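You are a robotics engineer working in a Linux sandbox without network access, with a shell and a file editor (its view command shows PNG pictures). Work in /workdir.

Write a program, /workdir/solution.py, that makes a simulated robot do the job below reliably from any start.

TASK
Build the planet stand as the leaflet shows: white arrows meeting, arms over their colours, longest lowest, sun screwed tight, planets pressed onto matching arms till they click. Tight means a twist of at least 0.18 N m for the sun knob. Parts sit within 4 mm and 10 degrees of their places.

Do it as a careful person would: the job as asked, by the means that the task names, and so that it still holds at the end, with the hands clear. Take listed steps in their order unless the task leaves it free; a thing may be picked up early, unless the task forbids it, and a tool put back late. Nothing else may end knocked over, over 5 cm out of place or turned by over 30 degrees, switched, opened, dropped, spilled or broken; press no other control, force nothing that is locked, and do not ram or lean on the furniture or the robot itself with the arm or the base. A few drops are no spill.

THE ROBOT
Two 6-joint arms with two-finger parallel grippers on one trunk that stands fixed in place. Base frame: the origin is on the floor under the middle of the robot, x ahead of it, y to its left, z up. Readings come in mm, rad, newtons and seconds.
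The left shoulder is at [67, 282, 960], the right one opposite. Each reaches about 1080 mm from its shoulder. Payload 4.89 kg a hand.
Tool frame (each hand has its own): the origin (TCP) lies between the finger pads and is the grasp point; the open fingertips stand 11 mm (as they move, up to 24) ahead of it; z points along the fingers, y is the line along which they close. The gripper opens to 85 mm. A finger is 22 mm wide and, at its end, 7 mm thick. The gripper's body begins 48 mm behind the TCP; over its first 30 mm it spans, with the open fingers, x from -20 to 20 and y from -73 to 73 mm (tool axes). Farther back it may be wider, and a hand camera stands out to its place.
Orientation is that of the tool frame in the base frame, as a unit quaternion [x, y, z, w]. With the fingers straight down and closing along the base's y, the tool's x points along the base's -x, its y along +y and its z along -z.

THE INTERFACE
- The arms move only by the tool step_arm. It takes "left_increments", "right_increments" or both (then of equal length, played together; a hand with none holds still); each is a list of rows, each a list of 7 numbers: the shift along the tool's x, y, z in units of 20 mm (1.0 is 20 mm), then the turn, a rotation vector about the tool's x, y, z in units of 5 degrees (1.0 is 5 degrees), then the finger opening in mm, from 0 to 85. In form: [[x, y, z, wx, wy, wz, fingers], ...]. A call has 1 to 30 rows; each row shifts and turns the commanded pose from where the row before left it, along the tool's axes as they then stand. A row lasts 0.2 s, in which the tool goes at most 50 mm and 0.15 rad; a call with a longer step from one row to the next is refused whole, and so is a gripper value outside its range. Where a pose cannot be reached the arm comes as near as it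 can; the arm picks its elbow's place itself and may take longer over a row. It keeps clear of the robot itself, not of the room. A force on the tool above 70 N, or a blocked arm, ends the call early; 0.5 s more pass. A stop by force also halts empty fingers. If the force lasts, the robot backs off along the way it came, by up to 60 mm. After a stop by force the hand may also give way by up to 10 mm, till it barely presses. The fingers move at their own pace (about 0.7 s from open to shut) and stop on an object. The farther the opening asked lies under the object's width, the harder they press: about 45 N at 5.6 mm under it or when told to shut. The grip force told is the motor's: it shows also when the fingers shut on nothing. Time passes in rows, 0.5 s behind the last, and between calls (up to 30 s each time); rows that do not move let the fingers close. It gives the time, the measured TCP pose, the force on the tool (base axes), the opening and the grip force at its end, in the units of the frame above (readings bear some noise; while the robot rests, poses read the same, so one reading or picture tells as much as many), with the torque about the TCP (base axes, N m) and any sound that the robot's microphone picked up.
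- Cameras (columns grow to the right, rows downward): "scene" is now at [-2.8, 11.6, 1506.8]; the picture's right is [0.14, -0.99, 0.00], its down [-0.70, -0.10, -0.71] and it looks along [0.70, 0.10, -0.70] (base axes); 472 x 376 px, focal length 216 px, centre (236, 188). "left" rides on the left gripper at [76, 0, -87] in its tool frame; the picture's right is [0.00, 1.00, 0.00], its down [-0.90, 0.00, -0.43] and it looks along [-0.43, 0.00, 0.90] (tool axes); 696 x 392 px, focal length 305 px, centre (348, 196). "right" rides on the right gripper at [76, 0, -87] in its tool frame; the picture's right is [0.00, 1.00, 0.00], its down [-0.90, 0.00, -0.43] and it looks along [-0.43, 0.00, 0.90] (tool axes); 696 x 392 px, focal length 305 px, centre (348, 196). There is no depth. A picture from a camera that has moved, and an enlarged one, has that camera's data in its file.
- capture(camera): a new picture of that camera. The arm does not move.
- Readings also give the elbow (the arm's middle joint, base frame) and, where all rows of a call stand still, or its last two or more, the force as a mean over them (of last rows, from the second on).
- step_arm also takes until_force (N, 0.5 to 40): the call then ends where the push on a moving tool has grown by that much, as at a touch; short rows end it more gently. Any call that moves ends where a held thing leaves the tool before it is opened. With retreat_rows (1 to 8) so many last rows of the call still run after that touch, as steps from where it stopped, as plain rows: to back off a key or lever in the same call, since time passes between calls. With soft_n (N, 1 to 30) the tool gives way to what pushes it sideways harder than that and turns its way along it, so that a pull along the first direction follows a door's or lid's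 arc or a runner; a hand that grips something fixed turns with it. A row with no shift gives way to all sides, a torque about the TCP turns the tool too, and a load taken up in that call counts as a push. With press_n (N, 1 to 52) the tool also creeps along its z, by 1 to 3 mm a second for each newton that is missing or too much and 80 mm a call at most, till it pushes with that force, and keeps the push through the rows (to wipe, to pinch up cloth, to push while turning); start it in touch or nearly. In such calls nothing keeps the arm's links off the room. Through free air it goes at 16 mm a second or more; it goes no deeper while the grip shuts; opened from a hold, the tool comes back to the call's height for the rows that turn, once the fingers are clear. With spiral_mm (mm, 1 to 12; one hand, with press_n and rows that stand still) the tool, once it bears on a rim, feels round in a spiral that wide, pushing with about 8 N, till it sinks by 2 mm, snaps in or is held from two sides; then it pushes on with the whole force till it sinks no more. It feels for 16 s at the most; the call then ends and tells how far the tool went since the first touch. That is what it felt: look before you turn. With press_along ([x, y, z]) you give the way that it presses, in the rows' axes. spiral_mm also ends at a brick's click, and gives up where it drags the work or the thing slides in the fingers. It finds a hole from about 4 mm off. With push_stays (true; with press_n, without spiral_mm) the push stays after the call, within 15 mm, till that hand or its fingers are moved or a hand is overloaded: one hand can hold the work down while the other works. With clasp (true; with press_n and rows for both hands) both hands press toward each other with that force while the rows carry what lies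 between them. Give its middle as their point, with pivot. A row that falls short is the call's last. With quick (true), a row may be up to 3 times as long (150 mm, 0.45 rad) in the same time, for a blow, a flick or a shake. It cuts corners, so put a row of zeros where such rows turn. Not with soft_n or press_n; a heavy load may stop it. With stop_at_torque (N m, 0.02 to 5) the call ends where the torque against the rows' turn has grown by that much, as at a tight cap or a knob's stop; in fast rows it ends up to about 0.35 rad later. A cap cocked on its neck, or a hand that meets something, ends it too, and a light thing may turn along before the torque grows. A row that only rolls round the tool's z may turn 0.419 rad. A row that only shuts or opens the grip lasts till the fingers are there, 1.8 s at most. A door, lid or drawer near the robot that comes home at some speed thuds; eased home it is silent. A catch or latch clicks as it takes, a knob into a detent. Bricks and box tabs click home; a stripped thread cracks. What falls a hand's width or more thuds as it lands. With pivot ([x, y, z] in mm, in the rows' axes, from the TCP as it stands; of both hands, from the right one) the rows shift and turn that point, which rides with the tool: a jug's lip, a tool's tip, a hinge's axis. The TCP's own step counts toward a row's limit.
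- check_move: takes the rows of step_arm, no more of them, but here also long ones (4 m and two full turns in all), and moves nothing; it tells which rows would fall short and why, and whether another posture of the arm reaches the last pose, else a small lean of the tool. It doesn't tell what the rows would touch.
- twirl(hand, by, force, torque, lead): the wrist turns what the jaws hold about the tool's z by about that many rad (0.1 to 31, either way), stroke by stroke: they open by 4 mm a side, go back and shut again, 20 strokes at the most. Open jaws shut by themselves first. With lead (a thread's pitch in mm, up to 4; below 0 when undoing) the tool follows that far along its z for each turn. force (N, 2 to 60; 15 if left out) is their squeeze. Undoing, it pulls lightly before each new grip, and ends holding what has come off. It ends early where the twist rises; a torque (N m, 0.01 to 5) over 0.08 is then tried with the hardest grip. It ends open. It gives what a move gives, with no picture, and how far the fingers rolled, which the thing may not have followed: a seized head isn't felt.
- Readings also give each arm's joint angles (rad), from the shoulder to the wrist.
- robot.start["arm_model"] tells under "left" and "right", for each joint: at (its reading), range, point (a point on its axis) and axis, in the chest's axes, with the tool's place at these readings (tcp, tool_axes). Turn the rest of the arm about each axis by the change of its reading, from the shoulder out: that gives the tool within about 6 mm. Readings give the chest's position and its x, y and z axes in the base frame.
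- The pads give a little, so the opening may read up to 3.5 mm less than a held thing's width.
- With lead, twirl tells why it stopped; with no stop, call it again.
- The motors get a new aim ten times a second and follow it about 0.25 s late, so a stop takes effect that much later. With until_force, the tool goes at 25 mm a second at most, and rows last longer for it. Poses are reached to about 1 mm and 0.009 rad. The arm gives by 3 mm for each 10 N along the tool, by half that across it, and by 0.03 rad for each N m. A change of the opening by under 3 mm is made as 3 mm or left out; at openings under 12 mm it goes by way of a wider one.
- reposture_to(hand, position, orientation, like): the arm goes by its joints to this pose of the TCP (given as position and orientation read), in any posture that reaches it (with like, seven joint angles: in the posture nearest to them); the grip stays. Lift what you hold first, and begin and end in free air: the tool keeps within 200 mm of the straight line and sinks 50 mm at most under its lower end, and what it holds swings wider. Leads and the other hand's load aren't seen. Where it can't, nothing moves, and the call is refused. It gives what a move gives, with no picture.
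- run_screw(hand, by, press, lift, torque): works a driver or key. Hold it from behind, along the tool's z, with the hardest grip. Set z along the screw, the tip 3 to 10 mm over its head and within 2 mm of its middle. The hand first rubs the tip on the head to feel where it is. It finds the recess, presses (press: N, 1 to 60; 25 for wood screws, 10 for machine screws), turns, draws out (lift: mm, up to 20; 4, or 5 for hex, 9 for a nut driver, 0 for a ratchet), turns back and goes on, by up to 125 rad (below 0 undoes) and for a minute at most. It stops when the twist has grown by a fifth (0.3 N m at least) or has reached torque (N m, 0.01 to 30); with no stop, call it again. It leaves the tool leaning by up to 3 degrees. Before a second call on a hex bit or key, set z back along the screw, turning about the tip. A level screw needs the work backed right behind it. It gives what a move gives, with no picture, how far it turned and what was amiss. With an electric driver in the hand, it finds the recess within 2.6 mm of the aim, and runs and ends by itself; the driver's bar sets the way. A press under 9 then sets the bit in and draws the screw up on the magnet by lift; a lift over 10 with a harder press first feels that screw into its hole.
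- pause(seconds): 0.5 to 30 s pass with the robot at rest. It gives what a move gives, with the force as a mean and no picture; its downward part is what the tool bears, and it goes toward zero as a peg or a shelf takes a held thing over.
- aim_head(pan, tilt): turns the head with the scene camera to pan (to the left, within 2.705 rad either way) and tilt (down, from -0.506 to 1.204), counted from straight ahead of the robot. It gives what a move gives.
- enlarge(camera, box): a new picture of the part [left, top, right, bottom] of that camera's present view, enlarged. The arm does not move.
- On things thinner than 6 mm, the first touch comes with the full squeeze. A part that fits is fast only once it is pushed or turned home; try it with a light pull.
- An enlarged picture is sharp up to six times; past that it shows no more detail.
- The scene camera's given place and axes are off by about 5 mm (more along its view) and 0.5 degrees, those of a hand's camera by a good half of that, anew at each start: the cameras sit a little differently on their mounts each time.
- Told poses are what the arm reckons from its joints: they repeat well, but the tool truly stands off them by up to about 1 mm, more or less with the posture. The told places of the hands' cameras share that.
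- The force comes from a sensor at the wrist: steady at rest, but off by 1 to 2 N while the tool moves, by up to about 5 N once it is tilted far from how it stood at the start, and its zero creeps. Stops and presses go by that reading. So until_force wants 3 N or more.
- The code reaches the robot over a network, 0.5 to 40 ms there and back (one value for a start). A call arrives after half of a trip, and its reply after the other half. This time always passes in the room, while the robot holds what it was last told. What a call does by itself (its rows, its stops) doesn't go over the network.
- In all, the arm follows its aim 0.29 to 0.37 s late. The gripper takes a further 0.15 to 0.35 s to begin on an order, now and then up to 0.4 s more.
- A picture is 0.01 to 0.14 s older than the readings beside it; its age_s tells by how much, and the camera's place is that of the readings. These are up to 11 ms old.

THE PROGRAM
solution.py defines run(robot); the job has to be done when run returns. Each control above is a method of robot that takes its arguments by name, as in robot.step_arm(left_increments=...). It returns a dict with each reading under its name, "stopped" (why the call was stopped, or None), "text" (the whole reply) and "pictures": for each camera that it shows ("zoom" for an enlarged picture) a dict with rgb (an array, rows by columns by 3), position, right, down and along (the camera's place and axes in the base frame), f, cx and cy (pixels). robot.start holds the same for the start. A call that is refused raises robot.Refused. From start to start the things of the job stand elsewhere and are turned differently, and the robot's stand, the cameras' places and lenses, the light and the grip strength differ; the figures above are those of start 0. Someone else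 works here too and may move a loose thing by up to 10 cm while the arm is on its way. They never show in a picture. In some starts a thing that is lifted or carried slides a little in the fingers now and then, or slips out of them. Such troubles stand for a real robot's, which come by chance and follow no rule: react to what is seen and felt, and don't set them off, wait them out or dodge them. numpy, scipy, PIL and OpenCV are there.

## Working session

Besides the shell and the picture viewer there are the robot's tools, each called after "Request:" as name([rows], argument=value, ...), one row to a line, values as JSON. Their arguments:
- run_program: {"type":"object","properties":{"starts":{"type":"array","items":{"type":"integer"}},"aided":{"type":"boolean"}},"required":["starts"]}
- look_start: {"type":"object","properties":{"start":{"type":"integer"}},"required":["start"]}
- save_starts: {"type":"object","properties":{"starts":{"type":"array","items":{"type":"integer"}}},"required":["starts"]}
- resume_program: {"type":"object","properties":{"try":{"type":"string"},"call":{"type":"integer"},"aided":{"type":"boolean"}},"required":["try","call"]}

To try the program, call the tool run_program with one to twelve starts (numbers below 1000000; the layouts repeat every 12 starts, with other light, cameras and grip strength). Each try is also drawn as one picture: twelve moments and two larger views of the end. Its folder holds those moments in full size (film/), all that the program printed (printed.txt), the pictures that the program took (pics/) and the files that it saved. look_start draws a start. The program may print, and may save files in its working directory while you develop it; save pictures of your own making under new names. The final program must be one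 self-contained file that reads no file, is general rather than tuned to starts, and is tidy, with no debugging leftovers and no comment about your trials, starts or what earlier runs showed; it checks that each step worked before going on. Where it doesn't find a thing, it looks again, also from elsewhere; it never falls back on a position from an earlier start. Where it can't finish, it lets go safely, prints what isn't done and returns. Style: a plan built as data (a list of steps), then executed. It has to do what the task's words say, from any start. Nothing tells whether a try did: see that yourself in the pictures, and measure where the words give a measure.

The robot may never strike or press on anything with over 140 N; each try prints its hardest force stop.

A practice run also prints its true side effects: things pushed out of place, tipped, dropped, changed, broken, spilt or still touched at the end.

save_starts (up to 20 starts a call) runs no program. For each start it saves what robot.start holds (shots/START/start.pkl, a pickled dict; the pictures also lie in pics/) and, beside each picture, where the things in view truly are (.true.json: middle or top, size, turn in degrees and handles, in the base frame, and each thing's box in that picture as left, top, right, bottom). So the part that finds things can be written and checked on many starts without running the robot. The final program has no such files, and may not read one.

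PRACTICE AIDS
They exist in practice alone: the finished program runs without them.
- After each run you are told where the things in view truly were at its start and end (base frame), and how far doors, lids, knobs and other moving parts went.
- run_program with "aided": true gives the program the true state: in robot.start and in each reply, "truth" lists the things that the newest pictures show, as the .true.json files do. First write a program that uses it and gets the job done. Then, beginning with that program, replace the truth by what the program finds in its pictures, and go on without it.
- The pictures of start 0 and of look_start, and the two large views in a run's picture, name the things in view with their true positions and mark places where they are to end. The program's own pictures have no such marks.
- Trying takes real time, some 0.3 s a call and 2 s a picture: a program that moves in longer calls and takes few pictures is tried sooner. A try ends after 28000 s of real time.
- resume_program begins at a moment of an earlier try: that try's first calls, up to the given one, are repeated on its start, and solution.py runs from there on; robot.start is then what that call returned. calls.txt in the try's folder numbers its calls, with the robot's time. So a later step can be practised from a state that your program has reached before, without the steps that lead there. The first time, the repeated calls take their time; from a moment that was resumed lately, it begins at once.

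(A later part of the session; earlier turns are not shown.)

Request:
run_program(starts=[48,49,50,51,52,53,54,55,56,57,58,59])

```text
start 48: the program ran to its end; ended at 1145 s after 641 calls; force stops 0; side effects: none; picture: runs/030_start48/film.png
truly, at the start (base frame, mm): zodiac dial middle [861.0, 295.0, 755.0], turned -8.0 degrees; blue planet arm middle [768.0, -118.0, 764.0], turned 91.0 degrees; brass spacer middle [699.0, -225.0, 754.0], turned 130.0 degrees; orange planet arm middle [882.0, -162.0, 764.0], turned -94.0 degrees; brass spacer middle [993.0, -338.0, 745.0], turned 138.0 degrees; red planet arm middle [661.0, 45.0, 764.0], turned 169.0 degrees; brass spacer middle [926.0, -294.0, 754.0], turned 18.0 degrees; green planet arm middle [690.0, 205.0, 764.0], turned 96.0 degrees; brass spacer middle [698.0, -90.0, 754.0], turned 161.0 degrees; grey planet arm middle [938.0, -114.0, 764.0], turned -75.0 degrees; brass spacer middle [773.0, -249.0, 754.0], turned 114.0 degrees; blue planet middle [681.0, 424.0, 765.0], turned -90.0 degrees; orange planet middle [893.0, 531.0, 757.0], turned 67.0 degrees; red planet middle [789.0, 491.0, 761.0], turned -78.0 degrees; green planet middle [862.0, 493.0, 762.0], turned 3.0 degrees; grey planet middle [893.0, 422.0, 760.0], turned -149.0 degrees
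truly, at the end (base frame, mm): zodiac dial middle [860.0, 84.0, 779.0], turned -91.0 degrees; blue planet arm middle [860.0, 142.0, 801.0], turned 90.0 degrees; brass spacer middle [710.0, -203.0, 754.0], turned 111.0 degrees; orange planet arm middle [902.0, 60.0, 821.0], turned -30.0 degrees; brass spacer middle [860.0, 85.0, 821.0], turned 153.0 degrees; red planet arm middle [825.0, 65.0, 841.0], turned -150.0 degrees; brass spacer middle [860.0, 85.0, 841.0], turned 92.0 degrees; green planet arm middle [889.0, 101.0, 859.0], turned 30.0 degrees; brass spacer middle [860.0, 85.0, 862.0], turned 169.0 degrees; grey planet arm middle [916.0, -42.0, 764.0], turned -65.0 degrees; brass spacer middle [860.0, 84.0, 801.0], turned 144.0 degrees; blue planet middle [680.0, 424.0, 765.0], turned -90.0 degrees; orange planet middle [893.0, 531.0, 757.0], turned 67.0 degrees; red planet middle [789.0, 491.0, 761.0], turned -78.0 degrees; green planet middle [862.0, 493.0, 762.0], turned 3.0 degrees; grey planet middle [893.0, 422.0, 760.0], turned -149.0 degrees
[68 109s] blue arm: the blue arm is no longer in the fingers
[129 205s] spacer: the spacer is no longer in the fingers
[178 290s] orange arm: the orange arm is no longer in the fingers
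[230 378s] orange arm: the orange arm is no longer in the fingers
[263 428s] orange arm: the orange arm is no longer in the fingers
[322 521s] spacer: the spacer is no longer in the fingers
[346 564s] spacer: the spacer is no longer in the fingers
[397 655s] red arm: the red arm is no longer in the fingers
[514 833s] spacer: the spacer is no longer in the fingers
[564 914s] grey arm: the grey arm is no longer in the fingers
[586 949s] grey arm: the grey arm cannot be grasped where it lies
[598 992s] grey arm: the grey arm cannot be grasped where it lies
[612 1034s] grey arm: the grey arm cannot be grasped where it lies
[623 1073s] grey arm: the grey arm cannot be grasped where it lies
[637 1117s] grey arm: the grey arm cannot be grasped where it lies
[641 1145s] Not done: grey arm, spacer, sun, orange planet, green planet, grey planet, red planet, blue planet

start 49: the program ran to its end; ended at 1715 s after 1014 calls; force stops 0; side effects: none; picture: runs/030_start49/film.png
truly, at the start (base frame, mm): zodiac dial middle [890.0, 280.0, 755.0], turned -65.0 degrees; blue planet arm middle [887.0, -384.0, 764.0], turned -86.0 degrees; brass spacer middle [676.0, -380.0, 754.0], turned -108.0 degrees; orange planet arm middle [792.0, -367.0, 764.0], turned -52.0 degrees; brass spacer middle [880.0, -224.0, 754.0], turned -90.0 degrees; red planet arm middle [825.0, -196.0, 764.0], turned -90.0 degrees; brass spacer middle [729.0, -254.0, 754.0], turned -7.0 degrees; green planet arm middle [685.0, -143.0, 764.0], turned -142.0 degrees; brass spacer middle [935.0, -275.0, 754.0], turned 170.0 degrees; grey planet arm middle [917.0, -112.0, 764.0], turned 18.0 degrees; brass spacer middle [656.0, -266.0, 752.0], turned 69.0 degrees; blue planet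 middle [712.0, 176.0, 765.0], turned -17.0 degrees; orange planet middle [707.0, 314.0, 765.0], turned -170.0 degrees; red planet middle [683.0, 486.0, 752.0], turned 45.0 degrees; green planet middle [750.0, 490.0, 752.0], turned 91.0 degrees; grey planet middle [838.0, 417.0, 760.0], turned -76.0 degrees
truly, at the end (base frame, mm): zodiac dial middle [859.0, 33.0, 779.0], turned -90.0 degrees; blue planet arm middle [866.0, 91.0, 801.0], turned 84.0 degrees; red planet arm middle [823.0, 15.0, 840.0], turned -153.0 degrees; grey planet arm middle [858.0, 9.0, 880.0], turned -93.0 degrees; blue planet middle [873.0, 155.0, 828.0], turned 165.0 degrees; red planet middle [781.0, -6.0, 864.0], turned 60.0 degrees; green planet middle [924.0, 65.0, 885.0], turned 30.0 degrees; sun knob middle [860.0, 33.0, 910.0], turned -103.0 degrees
[41 53s] dial: the dial is no longer in the fingers
[100 150s] blue arm: the blue arm is no longer in the fingers
[238 368s] spacer: the spacer is no longer in the fingers
[492 762s] sun: the sun is no longer in the fingers
[522 806s] sun: the sun is no longer in the fingers
[554 852s] sun: the sun is no longer in the fingers
[584 897s] sun: the sun is no longer in the fingers
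[800 1330s] orange planet: the orange planet is no longer in the fingers
[834 1389s] orange planet: the orange planet is no longer in the fingers
[1014 1715s] The stand is built.

start 50: the program ran to its end; ended at 843 s after 556 calls; force stops 0; side effects: none; picture: runs/030_start50/film.png
truly, at the start (base frame, mm): zodiac dial middle [871.0, 211.0, 755.0], turned 171.0 degrees; blue planet arm middle [703.0, -44.0, 764.0], turned 64.0 degrees; brass spacer middle [722.0, -352.0, 754.0], turned -3.0 degrees; orange planet arm middle [882.0, -262.0, 764.0], turned -94.0 degrees; brass spacer middle [914.0, -401.0, 754.0], turned -135.0 degrees; red planet arm middle [793.0, -245.0, 764.0], turned 118.0 degrees; brass spacer middle [668.0, -371.0, 754.0], turned -173.0 degrees; green planet arm middle [672.0, -254.0, 764.0], turned -106.0 degrees; grey planet arm middle [944.0, -230.0, 764.0], turned -92.0 degrees; brass spacer middle [834.0, -345.0, 754.0], turned 155.0 degrees; blue planet middle [731.0, 427.0, 754.0], turned 111.0 degrees; orange planet middle [874.0, 415.0, 757.0], turned 62.0 degrees; red planet middle [730.0, 328.0, 761.0], turned 14.0 degrees; green planet middle [669.0, 294.0, 763.0], turned 106.0 degrees; grey planet middle [703.0, 151.0, 760.0], turned 151.0 degrees; sun knob middle [940.0, 400.0, 766.0], turned 114.0 degrees
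truly, at the end (base frame, mm): zodiac dial middle [860.0, -15.0, 779.0], turned -90.0 degrees; blue planet arm middle [860.0, 42.0, 801.0], turned 90.0 degrees; orange planet arm middle [902.0, -39.0, 821.0], turned -30.0 degrees; red planet arm middle [825.0, -35.0, 841.0], turned -150.0 degrees; green planet arm middle [888.0, 1.0, 861.0], turned 30.0 degrees; grey planet arm middle [860.0, -40.0, 880.0], turned -90.0 degrees; blue planet middle [731.0, 427.0, 754.0], turned 111.0 degrees; orange planet middle [877.0, 416.0, 757.0], turned 21.0 degrees; green planet middle [669.0, 294.0, 763.0], turned 106.0 degrees; grey planet middle [703.0, 151.0, 760.0], turned 151.0 degrees; sun knob middle [1030.0, 114.0, 759.0], turned 158.0 degrees
[93 135s] spacer: the spacer is no longer in the fingers
[182 268s] spacer: the spacer is no longer in the fingers
[230 341s] red arm: the red arm is no longer in the fingers
[291 425s] spacer: the spacer is no longer in the fingers
[465 663s] sun: the sun is no longer in the fingers
[500 712s] sun: the sun cannot be grasped where it lies
[512 742s] sun: the sun cannot be grasped where it lies
[526 772s] sun: the sun cannot be grasped where it lies
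[539 801s] sun: the sun cannot be grasped where it lies
[552 831s] sun: the sun cannot be grasped where it lies
[556 843s] Not done: sun, orange planet, green planet, grey planet, red planet, blue planet

start 51: the program ran to its end; ended at 1217 s after 690 calls; force stops 0; side effects: none; picture: runs/030_start51/film.png
truly, at the start (base frame, mm): zodiac dial middle [911.0, 283.0, 755.0], turned 81.0 degrees; blue planet arm middle [693.0, -126.0, 764.0], turned -163.0 degrees; orange planet arm middle [882.0, -212.0, 764.0], turned -94.0 degrees; brass spacer middle [801.0, -93.0, 754.0], turned -17.0 degrees; red planet arm middle [809.0, -242.0, 764.0], turned 89.0 degrees; brass spacer middle [718.0, -261.0, 754.0], turned -30.0 degrees; green planet arm middle [685.0, 78.0, 764.0], turned 128.0 degrees; brass spacer middle [673.0, -234.0, 754.0], turned 69.0 degrees; grey planet arm middle [932.0, -151.0, 764.0], turned -96.0 degrees; brass spacer middle [654.0, -37.0, 751.0], turned 27.0 degrees; blue planet middle [691.0, 437.0, 765.0], turned 36.0 degrees; orange planet middle [962.0, 441.0, 765.0], turned 25.0 degrees; red planet middle [775.0, 529.0, 752.0], turned -108.0 degrees; green planet middle [600.0, 408.0, 752.0], turned -21.0 degrees; grey planet middle [862.0, 426.0, 760.0], turned 77.0 degrees; sun knob middle [756.0, 318.0, 768.0], turned -146.0 degrees
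truly, at the end (base frame, mm): zodiac dial middle [860.0, 34.0, 779.0], turned -90.0 degrees; blue planet arm middle [861.0, 92.0, 801.0], turned 90.0 degrees; brass spacer middle [860.0, 35.0, 862.0], turned -29.0 degrees; orange planet arm middle [903.0, 12.0, 821.0], turned -29.0 degrees; red planet arm middle [825.0, 14.0, 840.0], turned -150.0 degrees; green planet arm middle [889.0, 51.0, 859.0], turned 30.0 degrees; brass spacer middle [860.0, 35.0, 841.0], turned 65.0 degrees; grey planet arm middle [934.0, -52.0, 779.0], turned -77.0 degrees; blue planet middle [693.0, 435.0, 765.0], turned -50.0 degrees; orange planet middle [963.0, 437.0, 766.0], turned -61.0 degrees; red planet middle [775.0, 529.0, 752.0], turned -108.0 degrees; green planet middle [600.0, 408.0, 752.0], turned -21.0 degrees; sun knob middle [756.0, 318.0, 768.0], turned -146.0 degrees
[98 157s] spacer: the spacer is no longer in the fingers
[155 254s] orange arm: the orange arm is no longer in the fingers
[204 342s] orange arm: the orange arm is no longer in the fingers
[277 450s] spacer: the spacer is no longer in the fingers
[370 602s] green arm: the green arm has moved
[404 652s] green arm: the green arm is no longer in the fingers
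[488 778s] grey arm: the grey arm is no longer in the fingers
[545 888s] grey arm: the grey arm has moved
[592 979s] grey arm: the grey arm has moved
[616 1039s] grey arm: the grey arm has moved
[641 1107s] grey arm: the fingers met something at the grey arm
[687 1207s] grey arm: the grey arm has moved
[690 1217s] Not done: grey arm, spacer, sun, orange planet, green planet, grey planet, red planet, blue planet

start 52: the program ran to its end; ended at 359 s after 207 calls; force stops 0; side effects: none; picture: runs/030_start52/film.png
truly, at the start (base frame, mm): zodiac dial middle [890.0, 330.0, 755.0], turned -65.0 degrees; blue planet arm middle [689.0, -156.0, 764.0], turned 45.0 degrees; brass spacer middle [946.0, -178.0, 754.0], turned -38.0 degrees; orange planet arm middle [882.0, -162.0, 764.0], turned -94.0 degrees; brass spacer middle [859.0, -268.0, 754.0], turned 58.0 degrees; red planet arm middle [825.0, -146.0, 764.0], turned -90.0 degrees; brass spacer middle [787.0, -297.0, 754.0], turned -93.0 degrees; green planet arm middle [693.0, 115.0, 764.0], turned -72.0 degrees; brass spacer middle [780.0, -87.0, 754.0], turned -90.0 degrees; grey planet arm middle [717.0, -11.0, 764.0], turned 94.0 degrees; blue planet middle [692.0, 497.0, 765.0], turned 76.0 degrees; orange planet middle [924.0, 476.0, 766.0], turned -85.0 degrees; red planet middle [635.0, 285.0, 752.0], turned -173.0 degrees; green planet middle [631.0, 444.0, 753.0], turned -145.0 degrees; grey planet middle [883.0, 470.0, 764.0], turned -90.0 degrees; sun knob middle [669.0, 349.0, 768.0], turned 77.0 degrees
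truly, at the end (base frame, mm): zodiac dial middle [860.0, 85.0, 779.0], turned -90.0 degrees; blue planet arm middle [718.0, 2.0, 763.0], turned 140.0 degrees; brass spacer middle [946.0, -178.0, 754.0], turned -38.0 degrees; orange planet arm middle [882.0, -162.0, 764.0], turned -94.0 degrees; brass spacer middle [859.0, -268.0, 754.0], turned 58.0 degrees; red planet arm middle [825.0, -146.0, 764.0], turned -90.0 degrees; brass spacer middle [787.0, -297.0, 754.0], turned -93.0 degrees; green planet arm middle [693.0, 115.0, 764.0], turned -72.0 degrees; brass spacer middle [780.0, -87.0, 754.0], turned -90.0 degrees; grey planet arm middle [717.0, -11.0, 764.0], turned 94.0 degrees; brass spacer middle [835.0, -329.0, 754.0], turned -56.0 degrees; blue planet middle [692.0, 497.0, 765.0], turned 76.0 degrees; red planet middle [635.0, 285.0, 752.0], turned -173.0 degrees; green planet middle [631.0, 444.0, 753.0], turned -145.0 degrees; sun knob middle [669.0, 349.0, 768.0], turned 77.0 degrees
[85 105s] blue arm: the blue arm is no longer in the fingers
[120 162s] blue arm: the blue arm is no longer in the fingers
[145 202s] blue arm: the blue arm has moved
[164 241s] blue arm: the fingers met something at the blue arm
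[182 283s] blue arm: the blue arm has moved
[202 343s] blue arm: the blue arm cannot be grasped where it lies
[207 359s] Not done: blue arm, spacer, orange arm, spacer, red arm, spacer, green arm, spacer, grey arm, spacer, sun, orange planet, green planet, grey planet, red planet, blue planet

start 53: the program ran to its end; ended at 1746 s after 968 calls; force stops 0; side effects: none; picture: runs/030_start53/film.png
truly, at the start (base frame, mm): zodiac dial middle [851.0, 271.0, 755.0], turned -172.0 degrees; blue planet arm middle [766.0, -169.0, 764.0], turned 95.0 degrees; brass spacer middle [863.0, -109.0, 754.0], turned -150.0 degrees; orange planet arm middle [690.0, -203.0, 764.0], turned 62.0 degrees; brass spacer middle [935.0, -275.0, 754.0], turned 81.0 degrees; red planet arm middle [825.0, -196.0, 764.0], turned -90.0 degrees; brass spacer middle [984.0, -340.0, 752.0], turned -101.0 degrees; green planet arm middle [640.0, -325.0, 761.0], turned -157.0 degrees; brass spacer middle [721.0, -292.0, 754.0], turned -104.0 degrees; grey planet arm middle [812.0, -304.0, 764.0], turned 170.0 degrees; brass spacer middle [649.0, -92.0, 750.0], turned -92.0 degrees; blue planet middle [796.0, 401.0, 765.0], turned 179.0 degrees; orange planet middle [846.0, 507.0, 757.0], turned 94.0 degrees; red planet middle [673.0, 299.0, 761.0], turned 7.0 degrees; green planet middle [719.0, 367.0, 763.0], turned 175.0 degrees; grey planet middle [1030.0, 473.0, 751.0], turned -49.0 degrees
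truly, at the end (base frame, mm): zodiac dial middle [860.0, 35.0, 779.0], turned -90.0 degrees; blue planet arm middle [861.0, 92.0, 801.0], turned 90.0 degrees; red planet arm middle [825.0, 15.0, 840.0], turned -151.0 degrees; green planet arm middle [888.0, 50.0, 860.0], turned 28.0 degrees; grey planet arm middle [859.0, 10.0, 880.0], turned -92.0 degrees; blue planet middle [861.0, 156.0, 828.0], turned 39.0 degrees; green planet middle [923.0, 69.0, 885.0], turned 120.0 degrees; sun knob middle [860.0, 35.0, 910.0], turned 72.0 degrees
[81 116s] blue arm: the blue arm is no longer in the fingers
[140 214s] spacer: the spacer is no longer in the fingers
[192 312s] orange arm: the orange arm is no longer in the fingers
[258 421s] spacer: the post is not where it should be
[285 485s] spacer: the spacer is no longer in the fingers
[369 625s] spacer: the spacer is no longer in the fingers
[421 719s] green arm: the green arm is no longer in the fingers
[508 884s] grey arm: the grey arm is no longer in the fingers
[894 1626s] blue planet: the blue planet is no longer in the fingers
[923 1672s] blue planet: the blue planet is no longer in the fingers
[968 1746s] The stand is built.

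start 54: the program ran to its end; ended at 1485 s after 883 calls; force stops 0; side effects: none; picture: runs/030_start54/film.png
truly, at the start (base frame, mm): zodiac dial middle [886.0, 298.0, 755.0], turned 4.0 degrees; blue planet arm middle [767.0, -167.0, 764.0], turned 99.0 degrees; brass spacer middle [726.0, -48.0, 754.0], turned 40.0 degrees; orange planet arm middle [854.0, -94.0, 764.0], turned -53.0 degrees; brass spacer middle [902.0, -208.0, 754.0], turned -50.0 degrees; red planet arm middle [656.0, 39.0, 764.0], turned -171.0 degrees; brass spacer middle [874.0, -271.0, 754.0], turned -107.0 degrees; green planet arm middle [804.0, -322.0, 764.0], turned -59.0 degrees; brass spacer middle [646.0, -34.0, 745.0], turned 12.0 degrees; grey planet arm middle [944.0, -130.0, 764.0], turned -92.0 degrees; brass spacer middle [703.0, -156.0, 754.0], turned -96.0 degrees; blue planet middle [665.0, 415.0, 765.0], turned 43.0 degrees; orange planet middle [929.0, 551.0, 755.0], turned 35.0 degrees; red planet middle [685.0, 209.0, 761.0], turned 104.0 degrees; green planet middle [790.0, 522.0, 752.0], turned 107.0 degrees; grey planet middle [711.0, 300.0, 760.0], turned 169.0 degrees
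truly, at the end (base frame, mm): zodiac dial middle [860.0, 83.0, 779.0], turned -90.0 degrees; blue planet arm middle [860.0, 141.0, 801.0], turned 90.0 degrees; brass spacer middle [859.0, 84.0, 820.0], turned 84.0 degrees; orange planet arm middle [901.0, 58.0, 820.0], turned -31.0 degrees; red planet arm middle [825.0, 64.0, 840.0], turned -151.0 degrees; green planet arm middle [888.0, 99.0, 860.0], turned 28.0 degrees; brass spacer middle [860.0, 84.0, 840.0], turned -108.0 degrees; grey planet arm middle [859.0, 59.0, 880.0], turned -92.0 degrees; brass spacer middle [860.0, 83.0, 801.0], turned 144.0 degrees; blue planet middle [861.0, 205.0, 828.0], turned -94.0 degrees; red planet middle [783.0, 41.0, 864.0], turned 160.0 degrees; green planet middle [923.0, 118.0, 885.0], turned 15.0 degrees; sun knob middle [860.0, 84.0, 910.0], turned -151.0 degrees
[303 458s] spacer: the spacer is no longer in the fingers
[360 561s] sun: the sun is no longer in the fingers
[566 958s] orange planet: the orange planet is no longer in the fingers
[597 1006s] orange planet: the orange planet is no longer in the fingers
[703 1182s] grey planet: the grey planet is no longer in the fingers
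[733 1228s] grey planet: the grey planet is no longer in the fingers
[822 1384s] blue planet: the blue planet is no longer in the fingers
[883 1485s] The stand is built.

start 55: the program ran to its end; ended at 801 s after 524 calls; force stops 0; side effects: none; picture: runs/030_start55/film.png
truly, at the start (base frame, mm): zodiac dial middle [890.0, 380.0, 755.0], turned -65.0 degrees; blue planet arm middle [685.0, -181.0, 764.0], turned -161.0 degrees; brass spacer middle [778.0, -63.0, 754.0], turned 15.0 degrees; orange planet arm middle [882.0, -112.0, 764.0], turned -94.0 degrees; brass spacer middle [850.0, -10.0, 754.0], turned 140.0 degrees; red planet arm middle [825.0, -96.0, 764.0], turned -90.0 degrees; brass spacer middle [714.0, -261.0, 754.0], turned -134.0 degrees; green planet arm middle [688.0, -43.0, 764.0], turned -94.0 degrees; brass spacer middle [659.0, -295.0, 750.0], turned -50.0 degrees; grey planet arm middle [944.0, -80.0, 764.0], turned -92.0 degrees; brass spacer middle [812.0, -247.0, 754.0], turned -144.0 degrees; blue planet middle [681.0, 211.0, 765.0], turned -44.0 degrees; orange planet middle [735.0, 274.0, 765.0], turned 98.0 degrees; red planet middle [644.0, 289.0, 752.0], turned -140.0 degrees; green planet middle [749.0, 454.0, 763.0], turned -99.0 degrees; grey planet middle [872.0, 543.0, 760.0], turned 56.0 degrees
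truly, at the end (base frame, mm): zodiac dial middle [860.0, 135.0, 779.0], turned -90.0 degrees; blue planet arm middle [860.0, 192.0, 801.0], turned 90.0 degrees; orange planet arm middle [902.0, 110.0, 821.0], turned -30.0 degrees; red planet arm middle [825.0, 115.0, 841.0], turned -150.0 degrees; brass spacer middle [860.0, 134.0, 821.0], turned 113.0 degrees; grey planet arm middle [860.0, 110.0, 880.0], turned -90.0 degrees; brass spacer middle [860.0, 134.0, 801.0], turned -131.0 degrees; blue planet middle [683.0, 212.0, 765.0], turned 41.0 degrees; orange planet middle [739.0, 274.0, 766.0], turned 11.0 degrees; green planet middle [746.0, 453.0, 763.0], turned -176.0 degrees; grey planet middle [872.0, 543.0, 760.0], turned 56.0 degrees; sun knob middle [729.0, 403.0, 773.0], turned 12.0 degrees
[218 328s] spacer: the spacer is no longer in the fingers
[276 415s] green arm: the green arm is no longer in the fingers
[309 470s] green arm: the green arm is no longer in the fingers
[448 673s] sun: the sun is no longer in the fingers
[470 703s] sun: the sun has moved
[485 728s] sun: the sun has moved
[497 746s] sun: the sun has moved
[509 768s] sun: the sun has moved
[521 792s] sun: the sun has moved
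[524 801s] Not done: sun, orange planet, green planet, grey planet, red planet, blue planet

start 56: the program ran to its end; ended at 1601 s after 896 calls; force stops 2, the hardest at 92 N; side effects: none; picture: runs/030_start56/film.png
truly, at the start (base frame, mm): zodiac dial middle [959.0, 362.0, 755.0], turned 81.0 degrees; blue planet arm middle [944.0, -315.0, 761.0], turned -113.0 degrees; brass spacer middle [988.0, -99.0, 754.0], turned 169.0 degrees; orange planet arm middle [932.0, -112.0, 764.0], turned -94.0 degrees; brass spacer middle [910.0, -203.0, 754.0], turned -115.0 degrees; red planet arm middle [806.0, -161.0, 764.0], turned -99.0 degrees; brass spacer middle [744.0, -199.0, 754.0], turned -106.0 degrees; green planet arm middle [727.0, -41.0, 764.0], turned -153.0 degrees; brass spacer middle [699.0, -207.0, 750.0], turned 163.0 degrees; grey planet arm middle [705.0, 133.0, 764.0], turned 156.0 degrees; brass spacer middle [801.0, -299.0, 745.0], turned -75.0 degrees; orange planet middle [827.0, 450.0, 766.0], turned 125.0 degrees; red planet middle [663.0, 332.0, 752.0], turned -20.0 degrees; green planet middle [752.0, 328.0, 763.0], turned -103.0 degrees; grey planet middle [955.0, 525.0, 760.0], turned 35.0 degrees; sun knob middle [806.0, 279.0, 768.0], turned -86.0 degrees
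truly, at the end (base frame, mm): zodiac dial middle [910.0, 134.0, 779.0], turned -90.0 degrees; blue planet arm middle [910.0, 191.0, 801.0], turned 90.0 degrees; brass spacer middle [910.0, 134.0, 801.0], turned -162.0 degrees; orange planet arm middle [952.0, 109.0, 821.0], turned -31.0 degrees; red planet arm middle [875.0, 114.0, 840.0], turned -151.0 degrees; blue planet middle [911.0, 256.0, 828.0], turned -161.0 degrees; orange planet middle [844.0, 313.0, 764.0], turned 116.0 degrees; red planet middle [834.0, 91.0, 864.0], turned 170.0 degrees; sun knob middle [910.0, 134.0, 910.0], turned 50.0 degrees
[113 180s] spacer: the spacer is no longer in the fingers
[197 334s] spacer: the spacer is no longer in the fingers
[584 1037s] orange planet: the orange planet is no longer in the fingers
[604 1066s] orange planet: the orange planet cannot be grasped where it lies
[613 1079s] orange planet: the orange planet cannot be grasped where it lies
[633 1122s] orange planet: the orange planet is no longer in the fingers
[681 1212s] orange planet: the orange planet is no longer in the fingers
[714 1281s] orange planet: the orange planet is no longer in the fingers
[790 1425s] red planet: the red planet is no longer in the fingers
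[819 1467s] red planet: the red planet is no longer in the fingers
[896 1601s] Not done: orange planet

start 57: the program ran to its end; ended at 1591 s after 909 calls; force stops 0; side effects: none; picture: runs/030_start57/film.png
truly, at the start (base frame, mm): zodiac dial middle [865.0, 216.0, 755.0], turned -175.0 degrees; blue planet arm middle [768.0, -271.0, 764.0], turned -87.0 degrees; brass spacer middle [861.0, -399.0, 754.0], turned -21.0 degrees; orange planet arm middle [882.0, -262.0, 764.0], turned -94.0 degrees; brass spacer middle [717.0, -110.0, 754.0], turned -49.0 degrees; red planet arm middle [825.0, -246.0, 764.0], turned -90.0 degrees; brass spacer middle [661.0, -263.0, 754.0], turned 42.0 degrees; green planet arm middle [684.0, 34.0, 764.0], turned 118.0 degrees; brass spacer middle [686.0, -198.0, 754.0], turned 166.0 degrees; grey planet arm middle [945.0, -416.0, 764.0], turned 101.0 degrees; brass spacer middle [727.0, -394.0, 754.0], turned -176.0 degrees; blue planet middle [741.0, 323.0, 765.0], turned -176.0 degrees; orange planet middle [842.0, 370.0, 765.0], turned 105.0 degrees; red planet middle [722.0, 131.0, 761.0], turned 91.0 degrees; green planet middle [997.0, 394.0, 752.0], turned 51.0 degrees; grey planet middle [708.0, 193.0, 760.0], turned 73.0 degrees
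truly, at the end (base frame, mm): zodiac dial middle [861.0, -15.0, 779.0], turned -90.0 degrees; blue planet arm middle [860.0, 42.0, 801.0], turned 90.0 degrees; red planet arm middle [826.0, -36.0, 840.0], turned -150.0 degrees; green planet arm middle [889.0, 0.0, 860.0], turned 29.0 degrees; blue planet middle [860.0, 106.0, 828.0], turned 171.0 degrees; green planet middle [923.0, 20.0, 885.0], turned -19.0 degrees; sun knob middle [861.0, -16.0, 910.0], turned 95.0 degrees
[230 363s] green arm: the green arm is no longer in the fingers
[280 454s] green arm: the green arm is no longer in the fingers
[368 588s] grey arm: the grey arm is no longer in the fingers
[431 683s] spacer: the spacer is no longer in the fingers
[736 1286s] green planet: the green planet is no longer in the fingers
[829 1456s] red planet: the red planet is no longer in the fingers
[909 1591s] The stand is built.

start 58: the program ran to its end; ended at 1172 s after 670 calls; force stops 0; side effects: none; picture: runs/030_start58/film.png
truly, at the start (base frame, mm): zodiac dial middle [928.0, 218.0, 755.0], turned -113.0 degrees; blue planet arm middle [818.0, -271.0, 764.0], turned -87.0 degrees; brass spacer middle [776.0, -139.0, 754.0], turned 150.0 degrees; orange planet arm middle [932.0, -262.0, 764.0], turned -94.0 degrees; brass spacer middle [934.0, -375.0, 754.0], turned -159.0 degrees; red planet arm middle [826.0, -432.0, 764.0], turned -129.0 degrees; brass spacer middle [997.0, -416.0, 754.0], turned -99.0 degrees; green planet arm middle [693.0, -271.0, 761.0], turned -142.0 degrees; brass spacer middle [914.0, -428.0, 754.0], turned 178.0 degrees; grey planet arm middle [747.0, -73.0, 764.0], turned -36.0 degrees; brass spacer middle [705.0, -387.0, 752.0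], turned -165.0 degrees; blue planet middle [962.0, 421.0, 755.0], turned 139.0 degrees; orange planet middle [852.0, 426.0, 756.0], turned 64.0 degrees; red planet middle [737.0, 225.0, 761.0], turned -91.0 degrees; green planet middle [772.0, 381.0, 763.0], turned 77.0 degrees; grey planet middle [788.0, 261.0, 760.0], turned -128.0 degrees
truly, at the end (base frame, mm): zodiac dial middle [910.0, -15.0, 779.0], turned -90.0 degrees; blue planet arm middle [910.0, 42.0, 801.0], turned 90.0 degrees; red planet arm middle [875.0, -35.0, 841.0], turned -150.0 degrees; green planet arm middle [938.0, 1.0, 861.0], turned 30.0 degrees; grey planet arm middle [910.0, -40.0, 880.0], turned -90.0 degrees; orange planet middle [852.0, 426.0, 756.0], turned 64.0 degrees; red planet middle [737.0, 225.0, 761.0], turned -91.0 degrees; grey planet middle [788.0, 261.0, 760.0], turned -128.0 degrees; sun knob middle [827.0, 125.0, 774.0], turned -125.0 degrees
[183 277s] red arm: the red arm has moved
[243 373s] spacer: the spacer is no longer in the fingers
[266 413s] spacer: the spacer is no longer in the fingers
[315 486s] green arm: the green arm is no longer in the fingers
[391 599s] spacer: the spacer is no longer in the fingers
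[514 795s] sun: the post is not where it should be
[545 870s] sun: the post is not where it should be
[576 944s] sun: the post is not where it should be
[608 1012s] sun: the post is not where it should be
[639 1090s] sun: the post is not where it should be
[666 1161s] sun: the sun is no longer in the fingers
[670 1172s] Not done: sun, orange planet, green planet, grey planet, red planet, blue planet

start 59: the program ran to its end; ended at 1647 s after 953 calls; force stops 0; side effects: none; picture: runs/030_start59/film.png
truly, at the start (base frame, mm): zodiac dial middle [876.0, 399.0, 755.0], turned -8.0 degrees; blue planet arm middle [683.0, 112.0, 764.0], turned 136.0 degrees; brass spacer middle [896.0, -228.0, 754.0], turned -80.0 degrees; orange planet arm middle [882.0, -112.0, 764.0], turned -94.0 degrees; brass spacer middle [890.0, -296.0, 750.0], turned -31.0 degrees; red planet arm middle [784.0, -211.0, 764.0], turned 10.0 degrees; brass spacer middle [662.0, -179.0, 754.0], turned 98.0 degrees; green planet arm middle [894.0, -1.0, 764.0], turned 5.0 degrees; brass spacer middle [761.0, -74.0, 754.0], turned 0.0 degrees; grey planet arm middle [695.0, -79.0, 764.0], turned 145.0 degrees; brass spacer middle [668.0, -291.0, 751.0], turned -177.0 degrees; blue planet middle [733.0, 285.0, 765.0], turned -31.0 degrees; orange planet middle [832.0, 579.0, 755.0], turned 126.0 degrees; red planet middle [748.0, 511.0, 761.0], turned -49.0 degrees; green planet middle [927.0, 642.0, 753.0], turned -82.0 degrees; grey planet middle [883.0, 520.0, 764.0], turned -90.0 degrees
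truly, at the end (base frame, mm): zodiac dial middle [860.0, 134.0, 779.0], turned -90.0 degrees; blue planet arm middle [860.0, 191.0, 801.0], turned 90.0 degrees; brass spacer middle [860.0, 134.0, 820.0], turned -5.0 degrees; orange planet arm middle [902.0, 109.0, 820.0], turned -31.0 degrees; brass spacer middle [860.0, 134.0, 840.0], turned 63.0 degrees; red planet arm middle [825.0, 114.0, 840.0], turned -151.0 degrees; green planet arm middle [888.0, 150.0, 860.0], turned 29.0 degrees; grey planet arm middle [860.0, 110.0, 880.0], turned -91.0 degrees; brass spacer middle [860.0, 133.0, 801.0], turned 145.0 degrees; blue planet middle [860.0, 256.0, 828.0], turned -159.0 degrees; red planet middle [783.0, 91.0, 864.0], turned -153.0 degrees; green planet middle [923.0, 169.0, 885.0], turned 135.0 degrees; sun knob middle [860.0, 134.0, 910.0], turned 15.0 degrees
[94 145s] spacer: the spacer is no longer in the fingers
[121 191s] spacer: the spacer is no longer in the fingers
[140 228s] spacer: the spacer has moved
[178 297s] spacer: the spacer is no longer in the fingers
[239 395s] orange arm: the orange arm is no longer in the fingers
[270 440s] orange arm: the orange arm is no longer in the fingers
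[294 472s] orange arm: the orange arm has moved
[317 514s] orange arm: the orange arm is no longer in the fingers
[784 1386s] grey planet: the grey planet is no longer in the fingers
[845 1487s] red planet: the red planet is no longer in the fingers
[876 1532s] red planet: the red planet is no longer in the fingers
[953 1647s] The stand is built.
```

```bash
cd /workdir; sed -n '/==== step 12/,/==== step 13/p' runs/030_start56/log.txt | grep -v "look_round\|grip<go_and" | sed 's/ T .* w / w /' | cut -c1-200 | head -120
```

```text
==== step 12 orange planet call 570 time 1004.1
571 1008s l travel<go_and_look<locate n=13  822.6 459.2 858.3 F 0.2 -0.2 0.2 w 50.0 0.0  
   fit162 locate orange planet q=0.89 at [822.67 445.75 764.5 ] d [ 0.39  0.17 -1.28] rot [ 50.68 -74.43   5.72] tilt 90.0 yaw -52.1
   grasp orange planet 5.3 left (30, 180) 2.1s
575 1016s l travel<close_in<take_hold n=14  812.1 438.5 812.0 F 0.1 -1.1 0.2 w 44.0 0.0  
   fit163 close_in orange planet q=0.93 at [822.82 446.87 765.44] d [0.14 1.13 0.94] rot [-0.44  0.57  0.05] tilt 89.3 yaw -50.8
577 1018s l settle<close_in n=2  814.5 439.5 786.0 F 0.6 -1.4 -0.1 w 44.0 0.0  
578 1019s l close_in<take_hold n=4 {'until_force': 5} 814.1 439.6 772.3 F 0.4 -1.6 0.1 w 44.0 0.1  
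579 1021s l rest<grip<take_hold<pick_up n=1  813.9 439.5 772.1 F 0.3 -1.8 -0.2 w 31.6 34.4  
580 1022s l shift<pick_up n=5  814.0 439.4 811.8 F 0.2 -1.2 -1.0 w 31.6 35.2  
   fit164 check_hold orange planet q=0.94 at [823.21 446.63 804.95] d [ 0.08  0.13 -0.19] rot [-0.35  0.44 -0.18] tilt 88.7 yaw -50.1
   TEST DROP at row 9
582 1030s l travel<line_up n=19  837.0 390.6 812.1 F 0.3 -0.4 0.1 w 0.0 27.1  
583 1036s l travel<line_up n=30  762.7 133.2 770.2 F 1.1 0.9 1.4 w 8.0 1.5 stopped in row 30 (left hand): the force on the tool passed its limit  {'stops so far': '1, the hardest at 92 N'}
584 1037s l rest<check_grip<travel<line_up n=3  763.2 133.2 770.1 F -1.0 1.3 4.0 w 0.4 0.8  {'stops so far': '1, the hardest at 92 N'}
## [584] orange planet: the orange planet is no longer in the fingers
585 1039s l rest<get_clear<recover n=3  763.2 133.2 770.1 F -0.9 1.1 4.0 w 0.4 0.6  {'stops so far': '1, the hardest at 92 N'}
586 1041s l shift<get_clear n=3 {'until_force': 12} 763.4 133.6 819.0 F 0.3 -0.4 -0.3 w 0.0 0.1  {'stops so far': '1, the hardest at 92 N'}
587 1044s l travel<go_and_look<measure_base n=7  859.6 145.6 975.0 F -0.3 -0.8 -0.3 w 0.0 0.1  {'stops so far': '1, the hardest at 92 N'}
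   fit165 spot_base marble q=0.84 at [910.66 133.42 771.55] d [ 0.41 -0.79 -1.23] rot [-0.  0. -0.] tilt 0.0 yaw -0.0
   fit166 measure_base base q=0.82 at [910.26 133.5  771.94] d [-0.4   0.09  0.39] rot [-0.    0.    0.92] tilt 0.0 yaw 89.9
592 1052s l travel<go_and_look<inspect n=19  967.6 118.7 967.3 F 0.2 -0.1 0.6 w 85.2 0.1  {'stops so far': '1, the hardest at 92 N'}
   fit167 inspect orange planet q=0.06 at [1000.76   80.75  851.71] d [ 0.51 -0.62  0.73] rot [-0.  0. -0.] tilt 0.0 yaw 89.9
   fit168 inspect orange planet q=0.08 at [1001.95   80.28  857.98] d [ 1.7  -1.09  2.  ] rot [-0. -0.  0.] tilt 0.0 yaw 89.9
594 1057s l travel<park<survey n=22  400.1 409.7 1088.6 F 0.8 -0.4 0.4 w 85.2 0.1  {'stops so far': '1, the hardest at 92 N'}
   spotted 5 of 5 missing []
601 1065s l travel<go_and_look<locate n=24  1052.5 506.7 825.0 F 0.3 -1.6 0.4 w 85.2 0.0  {'stops so far': '1, the hardest at 92 N'}
602 1066s l settle<travel n=1  1054.6 506.9 828.5 F 0.1 -0.5 -0.5 w 85.2 0.0  {'stops so far': '1, the hardest at 92 N'}
   fit170 locate orange planet q=0.98 at [1103.38  528.28  756.42] d [ 0.32 -1.06 -0.36] rot [-52.45 -40.89   7.74] tilt 66.5 yaw 27.5
   grasp orange planet inf None None 0.0s
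   grasp orange planet inf None None 0.0s
   grasp orange planet inf None None 0.0s
   grasp orange planet inf None None 0.0s
## [604] orange planet: the orange planet cannot be grasped where it lies
605 1068s l rest<get_clear<recover n=3  1054.5 506.9 828.5 F 0.0 -0.7 -0.4 w 85.2 0.0  {'stops so far': '1, the hardest at 92 N'}
606 1071s l shift<get_clear n=3 {'until_force': 12} 1054.5 506.0 878.2 F 0.0 -1.1 -0.6 w 85.2 0.0  {'stops so far': '1, the hardest at 92 N'}
607 1074s l travel<go_and_look<measure_base n=13  894.5 183.3 974.8 F 1.0 0.0 0.5 w 85.2 0.0  {'stops so far': '1, the hardest at 92 N'}
   fit171 spot_base marble q=0.84 at [909.22 132.92 771.8 ] d [-7.04  3.42 -0.98] rot [ 0. -0. -0.] tilt 0.0 yaw -0.0
   fit172 measure_base base q=0.86 at [909.   133.08 771.93] d [-0.22  0.16  0.13] rot [ 0.   -0.    0.03] tilt 0.0 yaw 90.0
611 1079s l travel<go_and_look<locate n=14  1042.2 535.6 826.5 F -0.2 -0.6 0.7 w 85.2 0.1  {'stops so far': '1, the hardest at 92 N'}
   fit174 locate orange planet q=0.99 at [1103.32  528.25  756.03] d [ 0.78 -0.86 -0.75] rot [-52.21 -41.1    7.13] tilt 66.4 yaw 27.0
   grasp orange planet inf None None 0.0s
   grasp orange planet inf None None 0.0s
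   grasp orange planet inf None None 0.0s
   grasp orange planet inf None None 0.0s
## [613] orange planet: the orange planet cannot be grasped where it lies
614 1082s l rest<get_clear<recover n=3  1042.2 535.6 826.3 F -0.1 -0.7 0.6 w 85.2 0.0  {'stops so far': '1, the hardest at 92 N'}
615 1084s l shift<get_clear n=3 {'until_force': 12} 1041.8 535.5 876.2 F 0.8 -0.8 -0.5 w 85.2 0.0  {'stops so far': '1, the hardest at 92 N'}
616 1088s l travel<go_and_look<measure_base n=14  893.7 182.3 975.1 F 0.0 -0.3 0.3 w 85.2 0.0  {'stops so far': '1, the hardest at 92 N'}
   fit175 spot_base marble q=0.83 at [909.25 133.11 771.52] d [-5.75  2.02 -1.26] rot [ 0. -0. -0.] tilt 0.0 yaw -0.0
   fit176 measure_base base q=0.85 at [908.96 133.29 771.96] d [-0.3   0.19  0.43] rot [ 0.    0.   -0.91] tilt 0.0 yaw 90.1
620 1093s l travel<go_and_look<locate n=14  1041.5 535.0 825.7 F 0.3 -0.9 0.9 w 85.2 0.1  {'stops so far': '1, the hardest at 92 N'}
   fit178 locate orange planet q=0.96 at [1103.28  528.35  756.7 ] d [-0.04 -0.52 -0.08] rot [-0.5  -1.15 -0.01] tilt 1.3 yaw -0.0
   grasp orange planet 9.6 left (50, 165) 0.8s
   grasp orange planet 1.99 left (50, 0) 0.3s
623 1102s l travel<close_in<take_hold n=30  1077.4 532.0 811.3 F -0.1 -1.3 0.5 w 44.4 0.0  {'stops so far': '1, the hardest at 92 N'}
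624 1106s l travel<close_in<take_hold n=14  1094.4 531.4 804.4 F -0.4 -1.2 0.8 w 44.4 0.1  {'stops so far': '1, the hardest at 92 N'}
   fit179 close_in orange planet q=0.95 at [1103.25  528.46  756.74] d [-0.03  0.11  0.04] rot [-0.  0. -0.] tilt 1.3 yaw -0.0
626 1107s l settle<close_in n=2  1092.9 530.2 779.8 F 0.3 -0.9 0.7 w 44.4 0.0  {'stops so far': '1, the hardest at 92 N'}
627 1108s l settle<close_in n=1  1092.6 531.1 778.8 F -0.3 -1.3 0.9 w 44.4 0.2  {'stops so far': '1, the hardest at 92 N'}
628 1110s l close_in<take_hold n=4 {'until_force': 5} 1093.5 532.1 765.0 F 0.8 -0.6 0.8 w 44.4 0.0  {'stops so far': '1, the hardest at 92 N'}
629 1112s l rest<grip<take_hold<pick_up n=1  1093.5 532.0 765.6 F 0.5 -1.3 1.7 w 32.4 34.8  {'stops so far': '1, the hardest at 92 N'}
630 1113s l shift<pick_up n=5  1093.7 532.0 805.0 F -0.3 -1.0 -0.5 w 32.4 34.5  {'stops so far': '1, the hardest at 92 N'}
   fit180 check_hold orange planet q=0.92 at [1103.93  528.92  795.77] d [ 0.28 -0.37 -0.34] rot [ 0. -0. -0.] tilt 1.1 yaw -0.0
   TEST DROP at row 7
632 1120s l travel<set_down<lay_aside n=17  850.5 415.3 811.0 F -0.1 -1.2 1.5 w 0.0 27.2  {'stops so far': '1, the hardest at 92 N'}
633 1122s l rest<check_grip<travel<set_down n=3  850.6 415.3 810.9 F 0.0 -1.0 1.3 w 0.0 27.3  {'stops so far': '1, the hardest at 92 N'}
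## [633] orange planet: the orange planet is no longer in the fingers
634 1123s l rest<get_clear<recover n=3  850.6 415.3 811.0 F -0.1 -1.1 1.3 w 0.0 27.2  {'stops so far': '1, the hardest at 92 N'}
635 1124s l rest<grip<get_clear<recover n=1  850.6 415.3 811.0 F 0.1 -1.4 1.4 w 10.0 0.0  {'stops so far': '1, the hardest at 92 N'}
636 1127s l shift<get_clear n=3 {'until_force': 12} 850.5 415.4 860.6 F -0.1 -1.2 0.1 w 10.0 0.0  {'stops so far': '1, the hardest at 92 N'}
637 1131s l travel<go_and_look<measure_base n=15  870.5 98.0 975.2 F 0.5 0.0 -0.5 w 10.0 0.0  {'stops so far': '1, the hardest at 92 N'}
   fit181 spot_base marble q=0.88 at [910.18 135.98 771.58] d [ 3.22  4.68 -1.2 ] rot [ 0. -0.  0.] tilt 0.0 yaw 0.0
   fit182 measure_base base q=0.86 at [909.84 135.72 772.11] d [-0.34 -0.26  0.53] rot [-0.   -0.    1.15] tilt 0.0 yaw 90.2
642 1136s l travel<go_and_look<inspect n=4  951.9 93.7 967.0 F 0.0 0.1 0.9 w 84.8 0.0  {'stops so far': '1, the hardest at 92 N'}
   fit183 inspect orange planet q=0.18 at [999.23  84.64 850.82] d [-0.82  0.68 -0.16] rot [ 0. -0. -0.] tilt 0.0 yaw 90.2
   fit184 inspect orange planet q=0.15 at [998.5   84.   854.53] d [-1.55  0.04 -1.45] rot [ 0. -0.  0.] tilt 0.0 yaw 90.2
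644 1141s l travel<park<survey n=22  400.2 410.4 1086.5 F 0.1 -0.2 0.2 w 84.8 0.1  {'stops so far': '1, the hardest at 92 N'}
   spotted 5 of 5 missing []
651 1148s l travel<go_and_look<locate n=19  885.6 517.8 856.7 F -0.6 -0.1 -0.1 w 84.8 0.1  {'stops so far': '1, the hardest at 92 N'}
652 1148s l settle<travel n=1  886.2 518.8 859.9 F -0.5 -0.4 0.0 w 84.8 0.1  {'stops so far': '1, the hardest at 92 N'}
   fit187 locate orange planet q=0.91 at [892.66 516.43 765.06] d [ 0.54 -1.25 -0.72] rot [-36.28  56.64   2.61] tilt 67.3 yaw -23.3
   grasp orange planet inf None None 1.5s
   grasp orange planet 0.92 left (70, 165) 0.5s
655 1154s l travel<close_in<take_hold n=3  892.9 516.7 818.5 F 0.1 -0.4 0.4 w 44.8 0.1  {'stops so far': '1, the hardest at 92 N'}
   fit188 close_in orange planet q=0.90 at [892.55 516.84 765.13] d [-0.11  0.41  0.07] rot [ 0.15 -0.31  0.12] tilt 66.9 yaw -22.8
657 1155s l settle<close_in n=2  891.1 516.7 792.8 F 0.5 -0.2 0.4 w 44.8 0.0  {'stops so far': '1, the hardest at 92 N'}
658 1156s l close_in<take_hold n=4 {'until_force': 5} 892.1 516.4 779.3 F 0.3 0.5 0.9 w 44.8 0.1  {'stops so far': '1, the hardest at 92 N'}
659 1159s l rest<grip<take_hold<pick_up n=1  892.1 516.4 779.3 F 0.1 0.3 1.0 w 33.6 34.8  {'stops so far': '1, the hardest at 92 N'}
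660 1160s l shift<pick_up n=5  891.8 516.4 818.4 F 0.0 -0.3 -0.7 w 33.6 34.5  {'stops so far': '1, the hardest at 92 N'}
   fit189 check_hold orange planet q=0.82 at [893.31 516.6  804.49] d [0.98 0.01 0.26] rot [-0.58  0.58  0.36] tilt 67.7 yaw -23.5
   fit190 check_hold orange planet q=0.81 at [893.39 516.62 804.41] d [1.05 0.03 0.19] rot [ 0.02 -0.47  0.61] tilt 66.5 yaw -22.0
   fit191 check_hold orange planet q=0.81 at [893.38 516.62 804.42] d [1.04 0.02 0.2 ] rot [-0.48  0.44  0.37] tilt 67.6 yaw -23.3
662 1177s l travel<set_down<lay_aside n=30  850.7 418.5 811.6 F 0.2 0.8 -0.2 w 33.6 34.5  {'stops so far': '1, the hardest at 92 N'}
663 1178s l travel<set_down<lay_aside n=4  845.0 405.3 810.4 F 0.1 0.3 -0.2 w 33.6 34.4  {'stops so far': '1, the hardest at 92 N'}
664 1181s l set_down<lay_aside n=8 {'until_force': 4} 845.4 405.3 779.0 F 0.5 -0.9 1.7 w 33.6 34.7 stopped in row 8 (left hand): FORCE {'stops so far': '1, the hardest at 92 N'}
665 1182s l rest<grip<let_go<set_down n=1  844.4 405.2 779.2 F 0.3 0.0 0.9 w 44.0 0.1  {'stops so far': '1, the hardest at 92 N'}
666 1183s l shift<let_go n=2  844.6 405.4 818.6 F 0.6 -0.2 -0.2 w 44.0 0.1  {'stops so far': '1, the hardest at 92 N'}
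667 1185s l travel<go_and_look<locate n=2  850.8 410.8 858.5 F -0.4 -0.3 0.1 w 44.0 0.1  {'stops so far': '1, the hardest at 92 N'}
   fit193 locate orange planet q=0.85 at [845.64 403.91 764.66] d [ 0.13 -0.53 -1.12] rot [ 57.64 -35.62  -1.74] tilt 67.8 yaw -20.0
   grasp orange planet 4.14 left (30, 180) 2.3s
671 1192s l travel<close_in<take_hold n=7  840.8 397.6 815.9 F 0.0 -0.7 -0.1 w 44.4 0.1  {'stops so far': '1, the hardest at 92 N'}
   fit194 close_in orange planet q=0.98 at [846.21 404.14 765.41] d [0.57 0.23 0.75] rot [-1.05  0.57 -0.21] tilt 66.6 yaw -19.6
673 1193s l settle<close_in n=2  842.4 396.5 790.0 F 0.1 -1.1 0.0 w 44.4 0.1  {'stops so far': '1, the hardest at 92 N'}
674 1194s l settle<close_in n=1  842.3 397.4 790.0 F 0.1 -1.0 -0.3 w 44.4 0.0  {'stops so far': '1, the hardest at 92 N'}
675 1196s l close_in<take_hold n=4 {'until_force': 5} 841.3 397.7 776.0 F 0.3 -0.6 -0.5 w 44.4 0.0  {'stops so far': '1, the hardest at 92 N'}
676 1198s l rest<grip<take_hold<pick_up n=1  840.8 397.6 776.1 F 0.0 -0.6 -0.4 w 31.6 34.9  {'stops so far': '1, the hardest at 92 N'}
677 1200s l shift<pick_up n=5  840.6 397.6 816.0 F 0.2 -0.5 -1.9 w 31.6 34.6  {'stops so far': '1, the hardest at 92 N'}
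   fit195 check_hold orange planet q=0.92 at [845.55 404.78 805.46] d [0.34 0.14 0.17] rot [ 0.07 -0.    0.07] tilt 66.6 yaw -19.6
   TEST DROP at row 3
679 1206s l travel<line_up n=13  840.5 397.5 815.5 F 0.3 -1.7 -0.5 w 0.0 25.1  {'stops so far': '1, the hardest at 92 N'}
680 1210s l travel<line_up n=26  630.0 228.3 757.3 F -14.7 -3.3 -7.3 w 0.0 24.9 stopped in row 23 (left hand): the force on the tool passed its limit  {'stops so far': '2, the hardest at 92 N'}
681 1212s l rest<check_grip<travel<line_up n=3  631.3 228.7 760.1 F -11.8 -2.4 -6.9 w 1.2 3.4  {'stops so far': '2, the hardest at 92 N'}
## [681] orange planet: the orange planet is no longer in the fingers
682 1213s l rest<get_clear<recover n=3  631.3 228.7 760.1 F -11.6 -1.7 -6.7 w 1.2 3.0  {'stops so far': '2, the hardest at 92 N'}
683 1215s l rest<grip<get_clear<recover n=1  629.9 228.6 759.9 F -2.1 -0.4 -1.8 w 11.2 0.1  {'stops so far': '2, the hardest at 92 N'}
684 1218s l shift<get_clear n=3 {'until_force': 12} 633.5 228.9 813.5 F 0.1 -0.6 -0.5 w 10.8 0.1  {'stops so far': '2, the hardest at 92 N'}
685 1221s l travel<go_and_look<measure_base n=10  860.4 149.0 974.9 F -0.1 0.4 0.0 w 10.8 0.0  {'stops so far': '2, the hardest at 92 N'}
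   fit196 spot_base marble q=0.87 at [910.71 133.46 771.89] d [ 1.53 -1.59 -0.88] rot [-0.  0. -0.] tilt 0.0 yaw -0.0
   fit197 measure_base base q=0.82 at [910.36 133.55 772.26] d [-0.35  0.09  0.36] rot [ 0.  -0.   0.9] tilt 0.0 yaw 89.9
```

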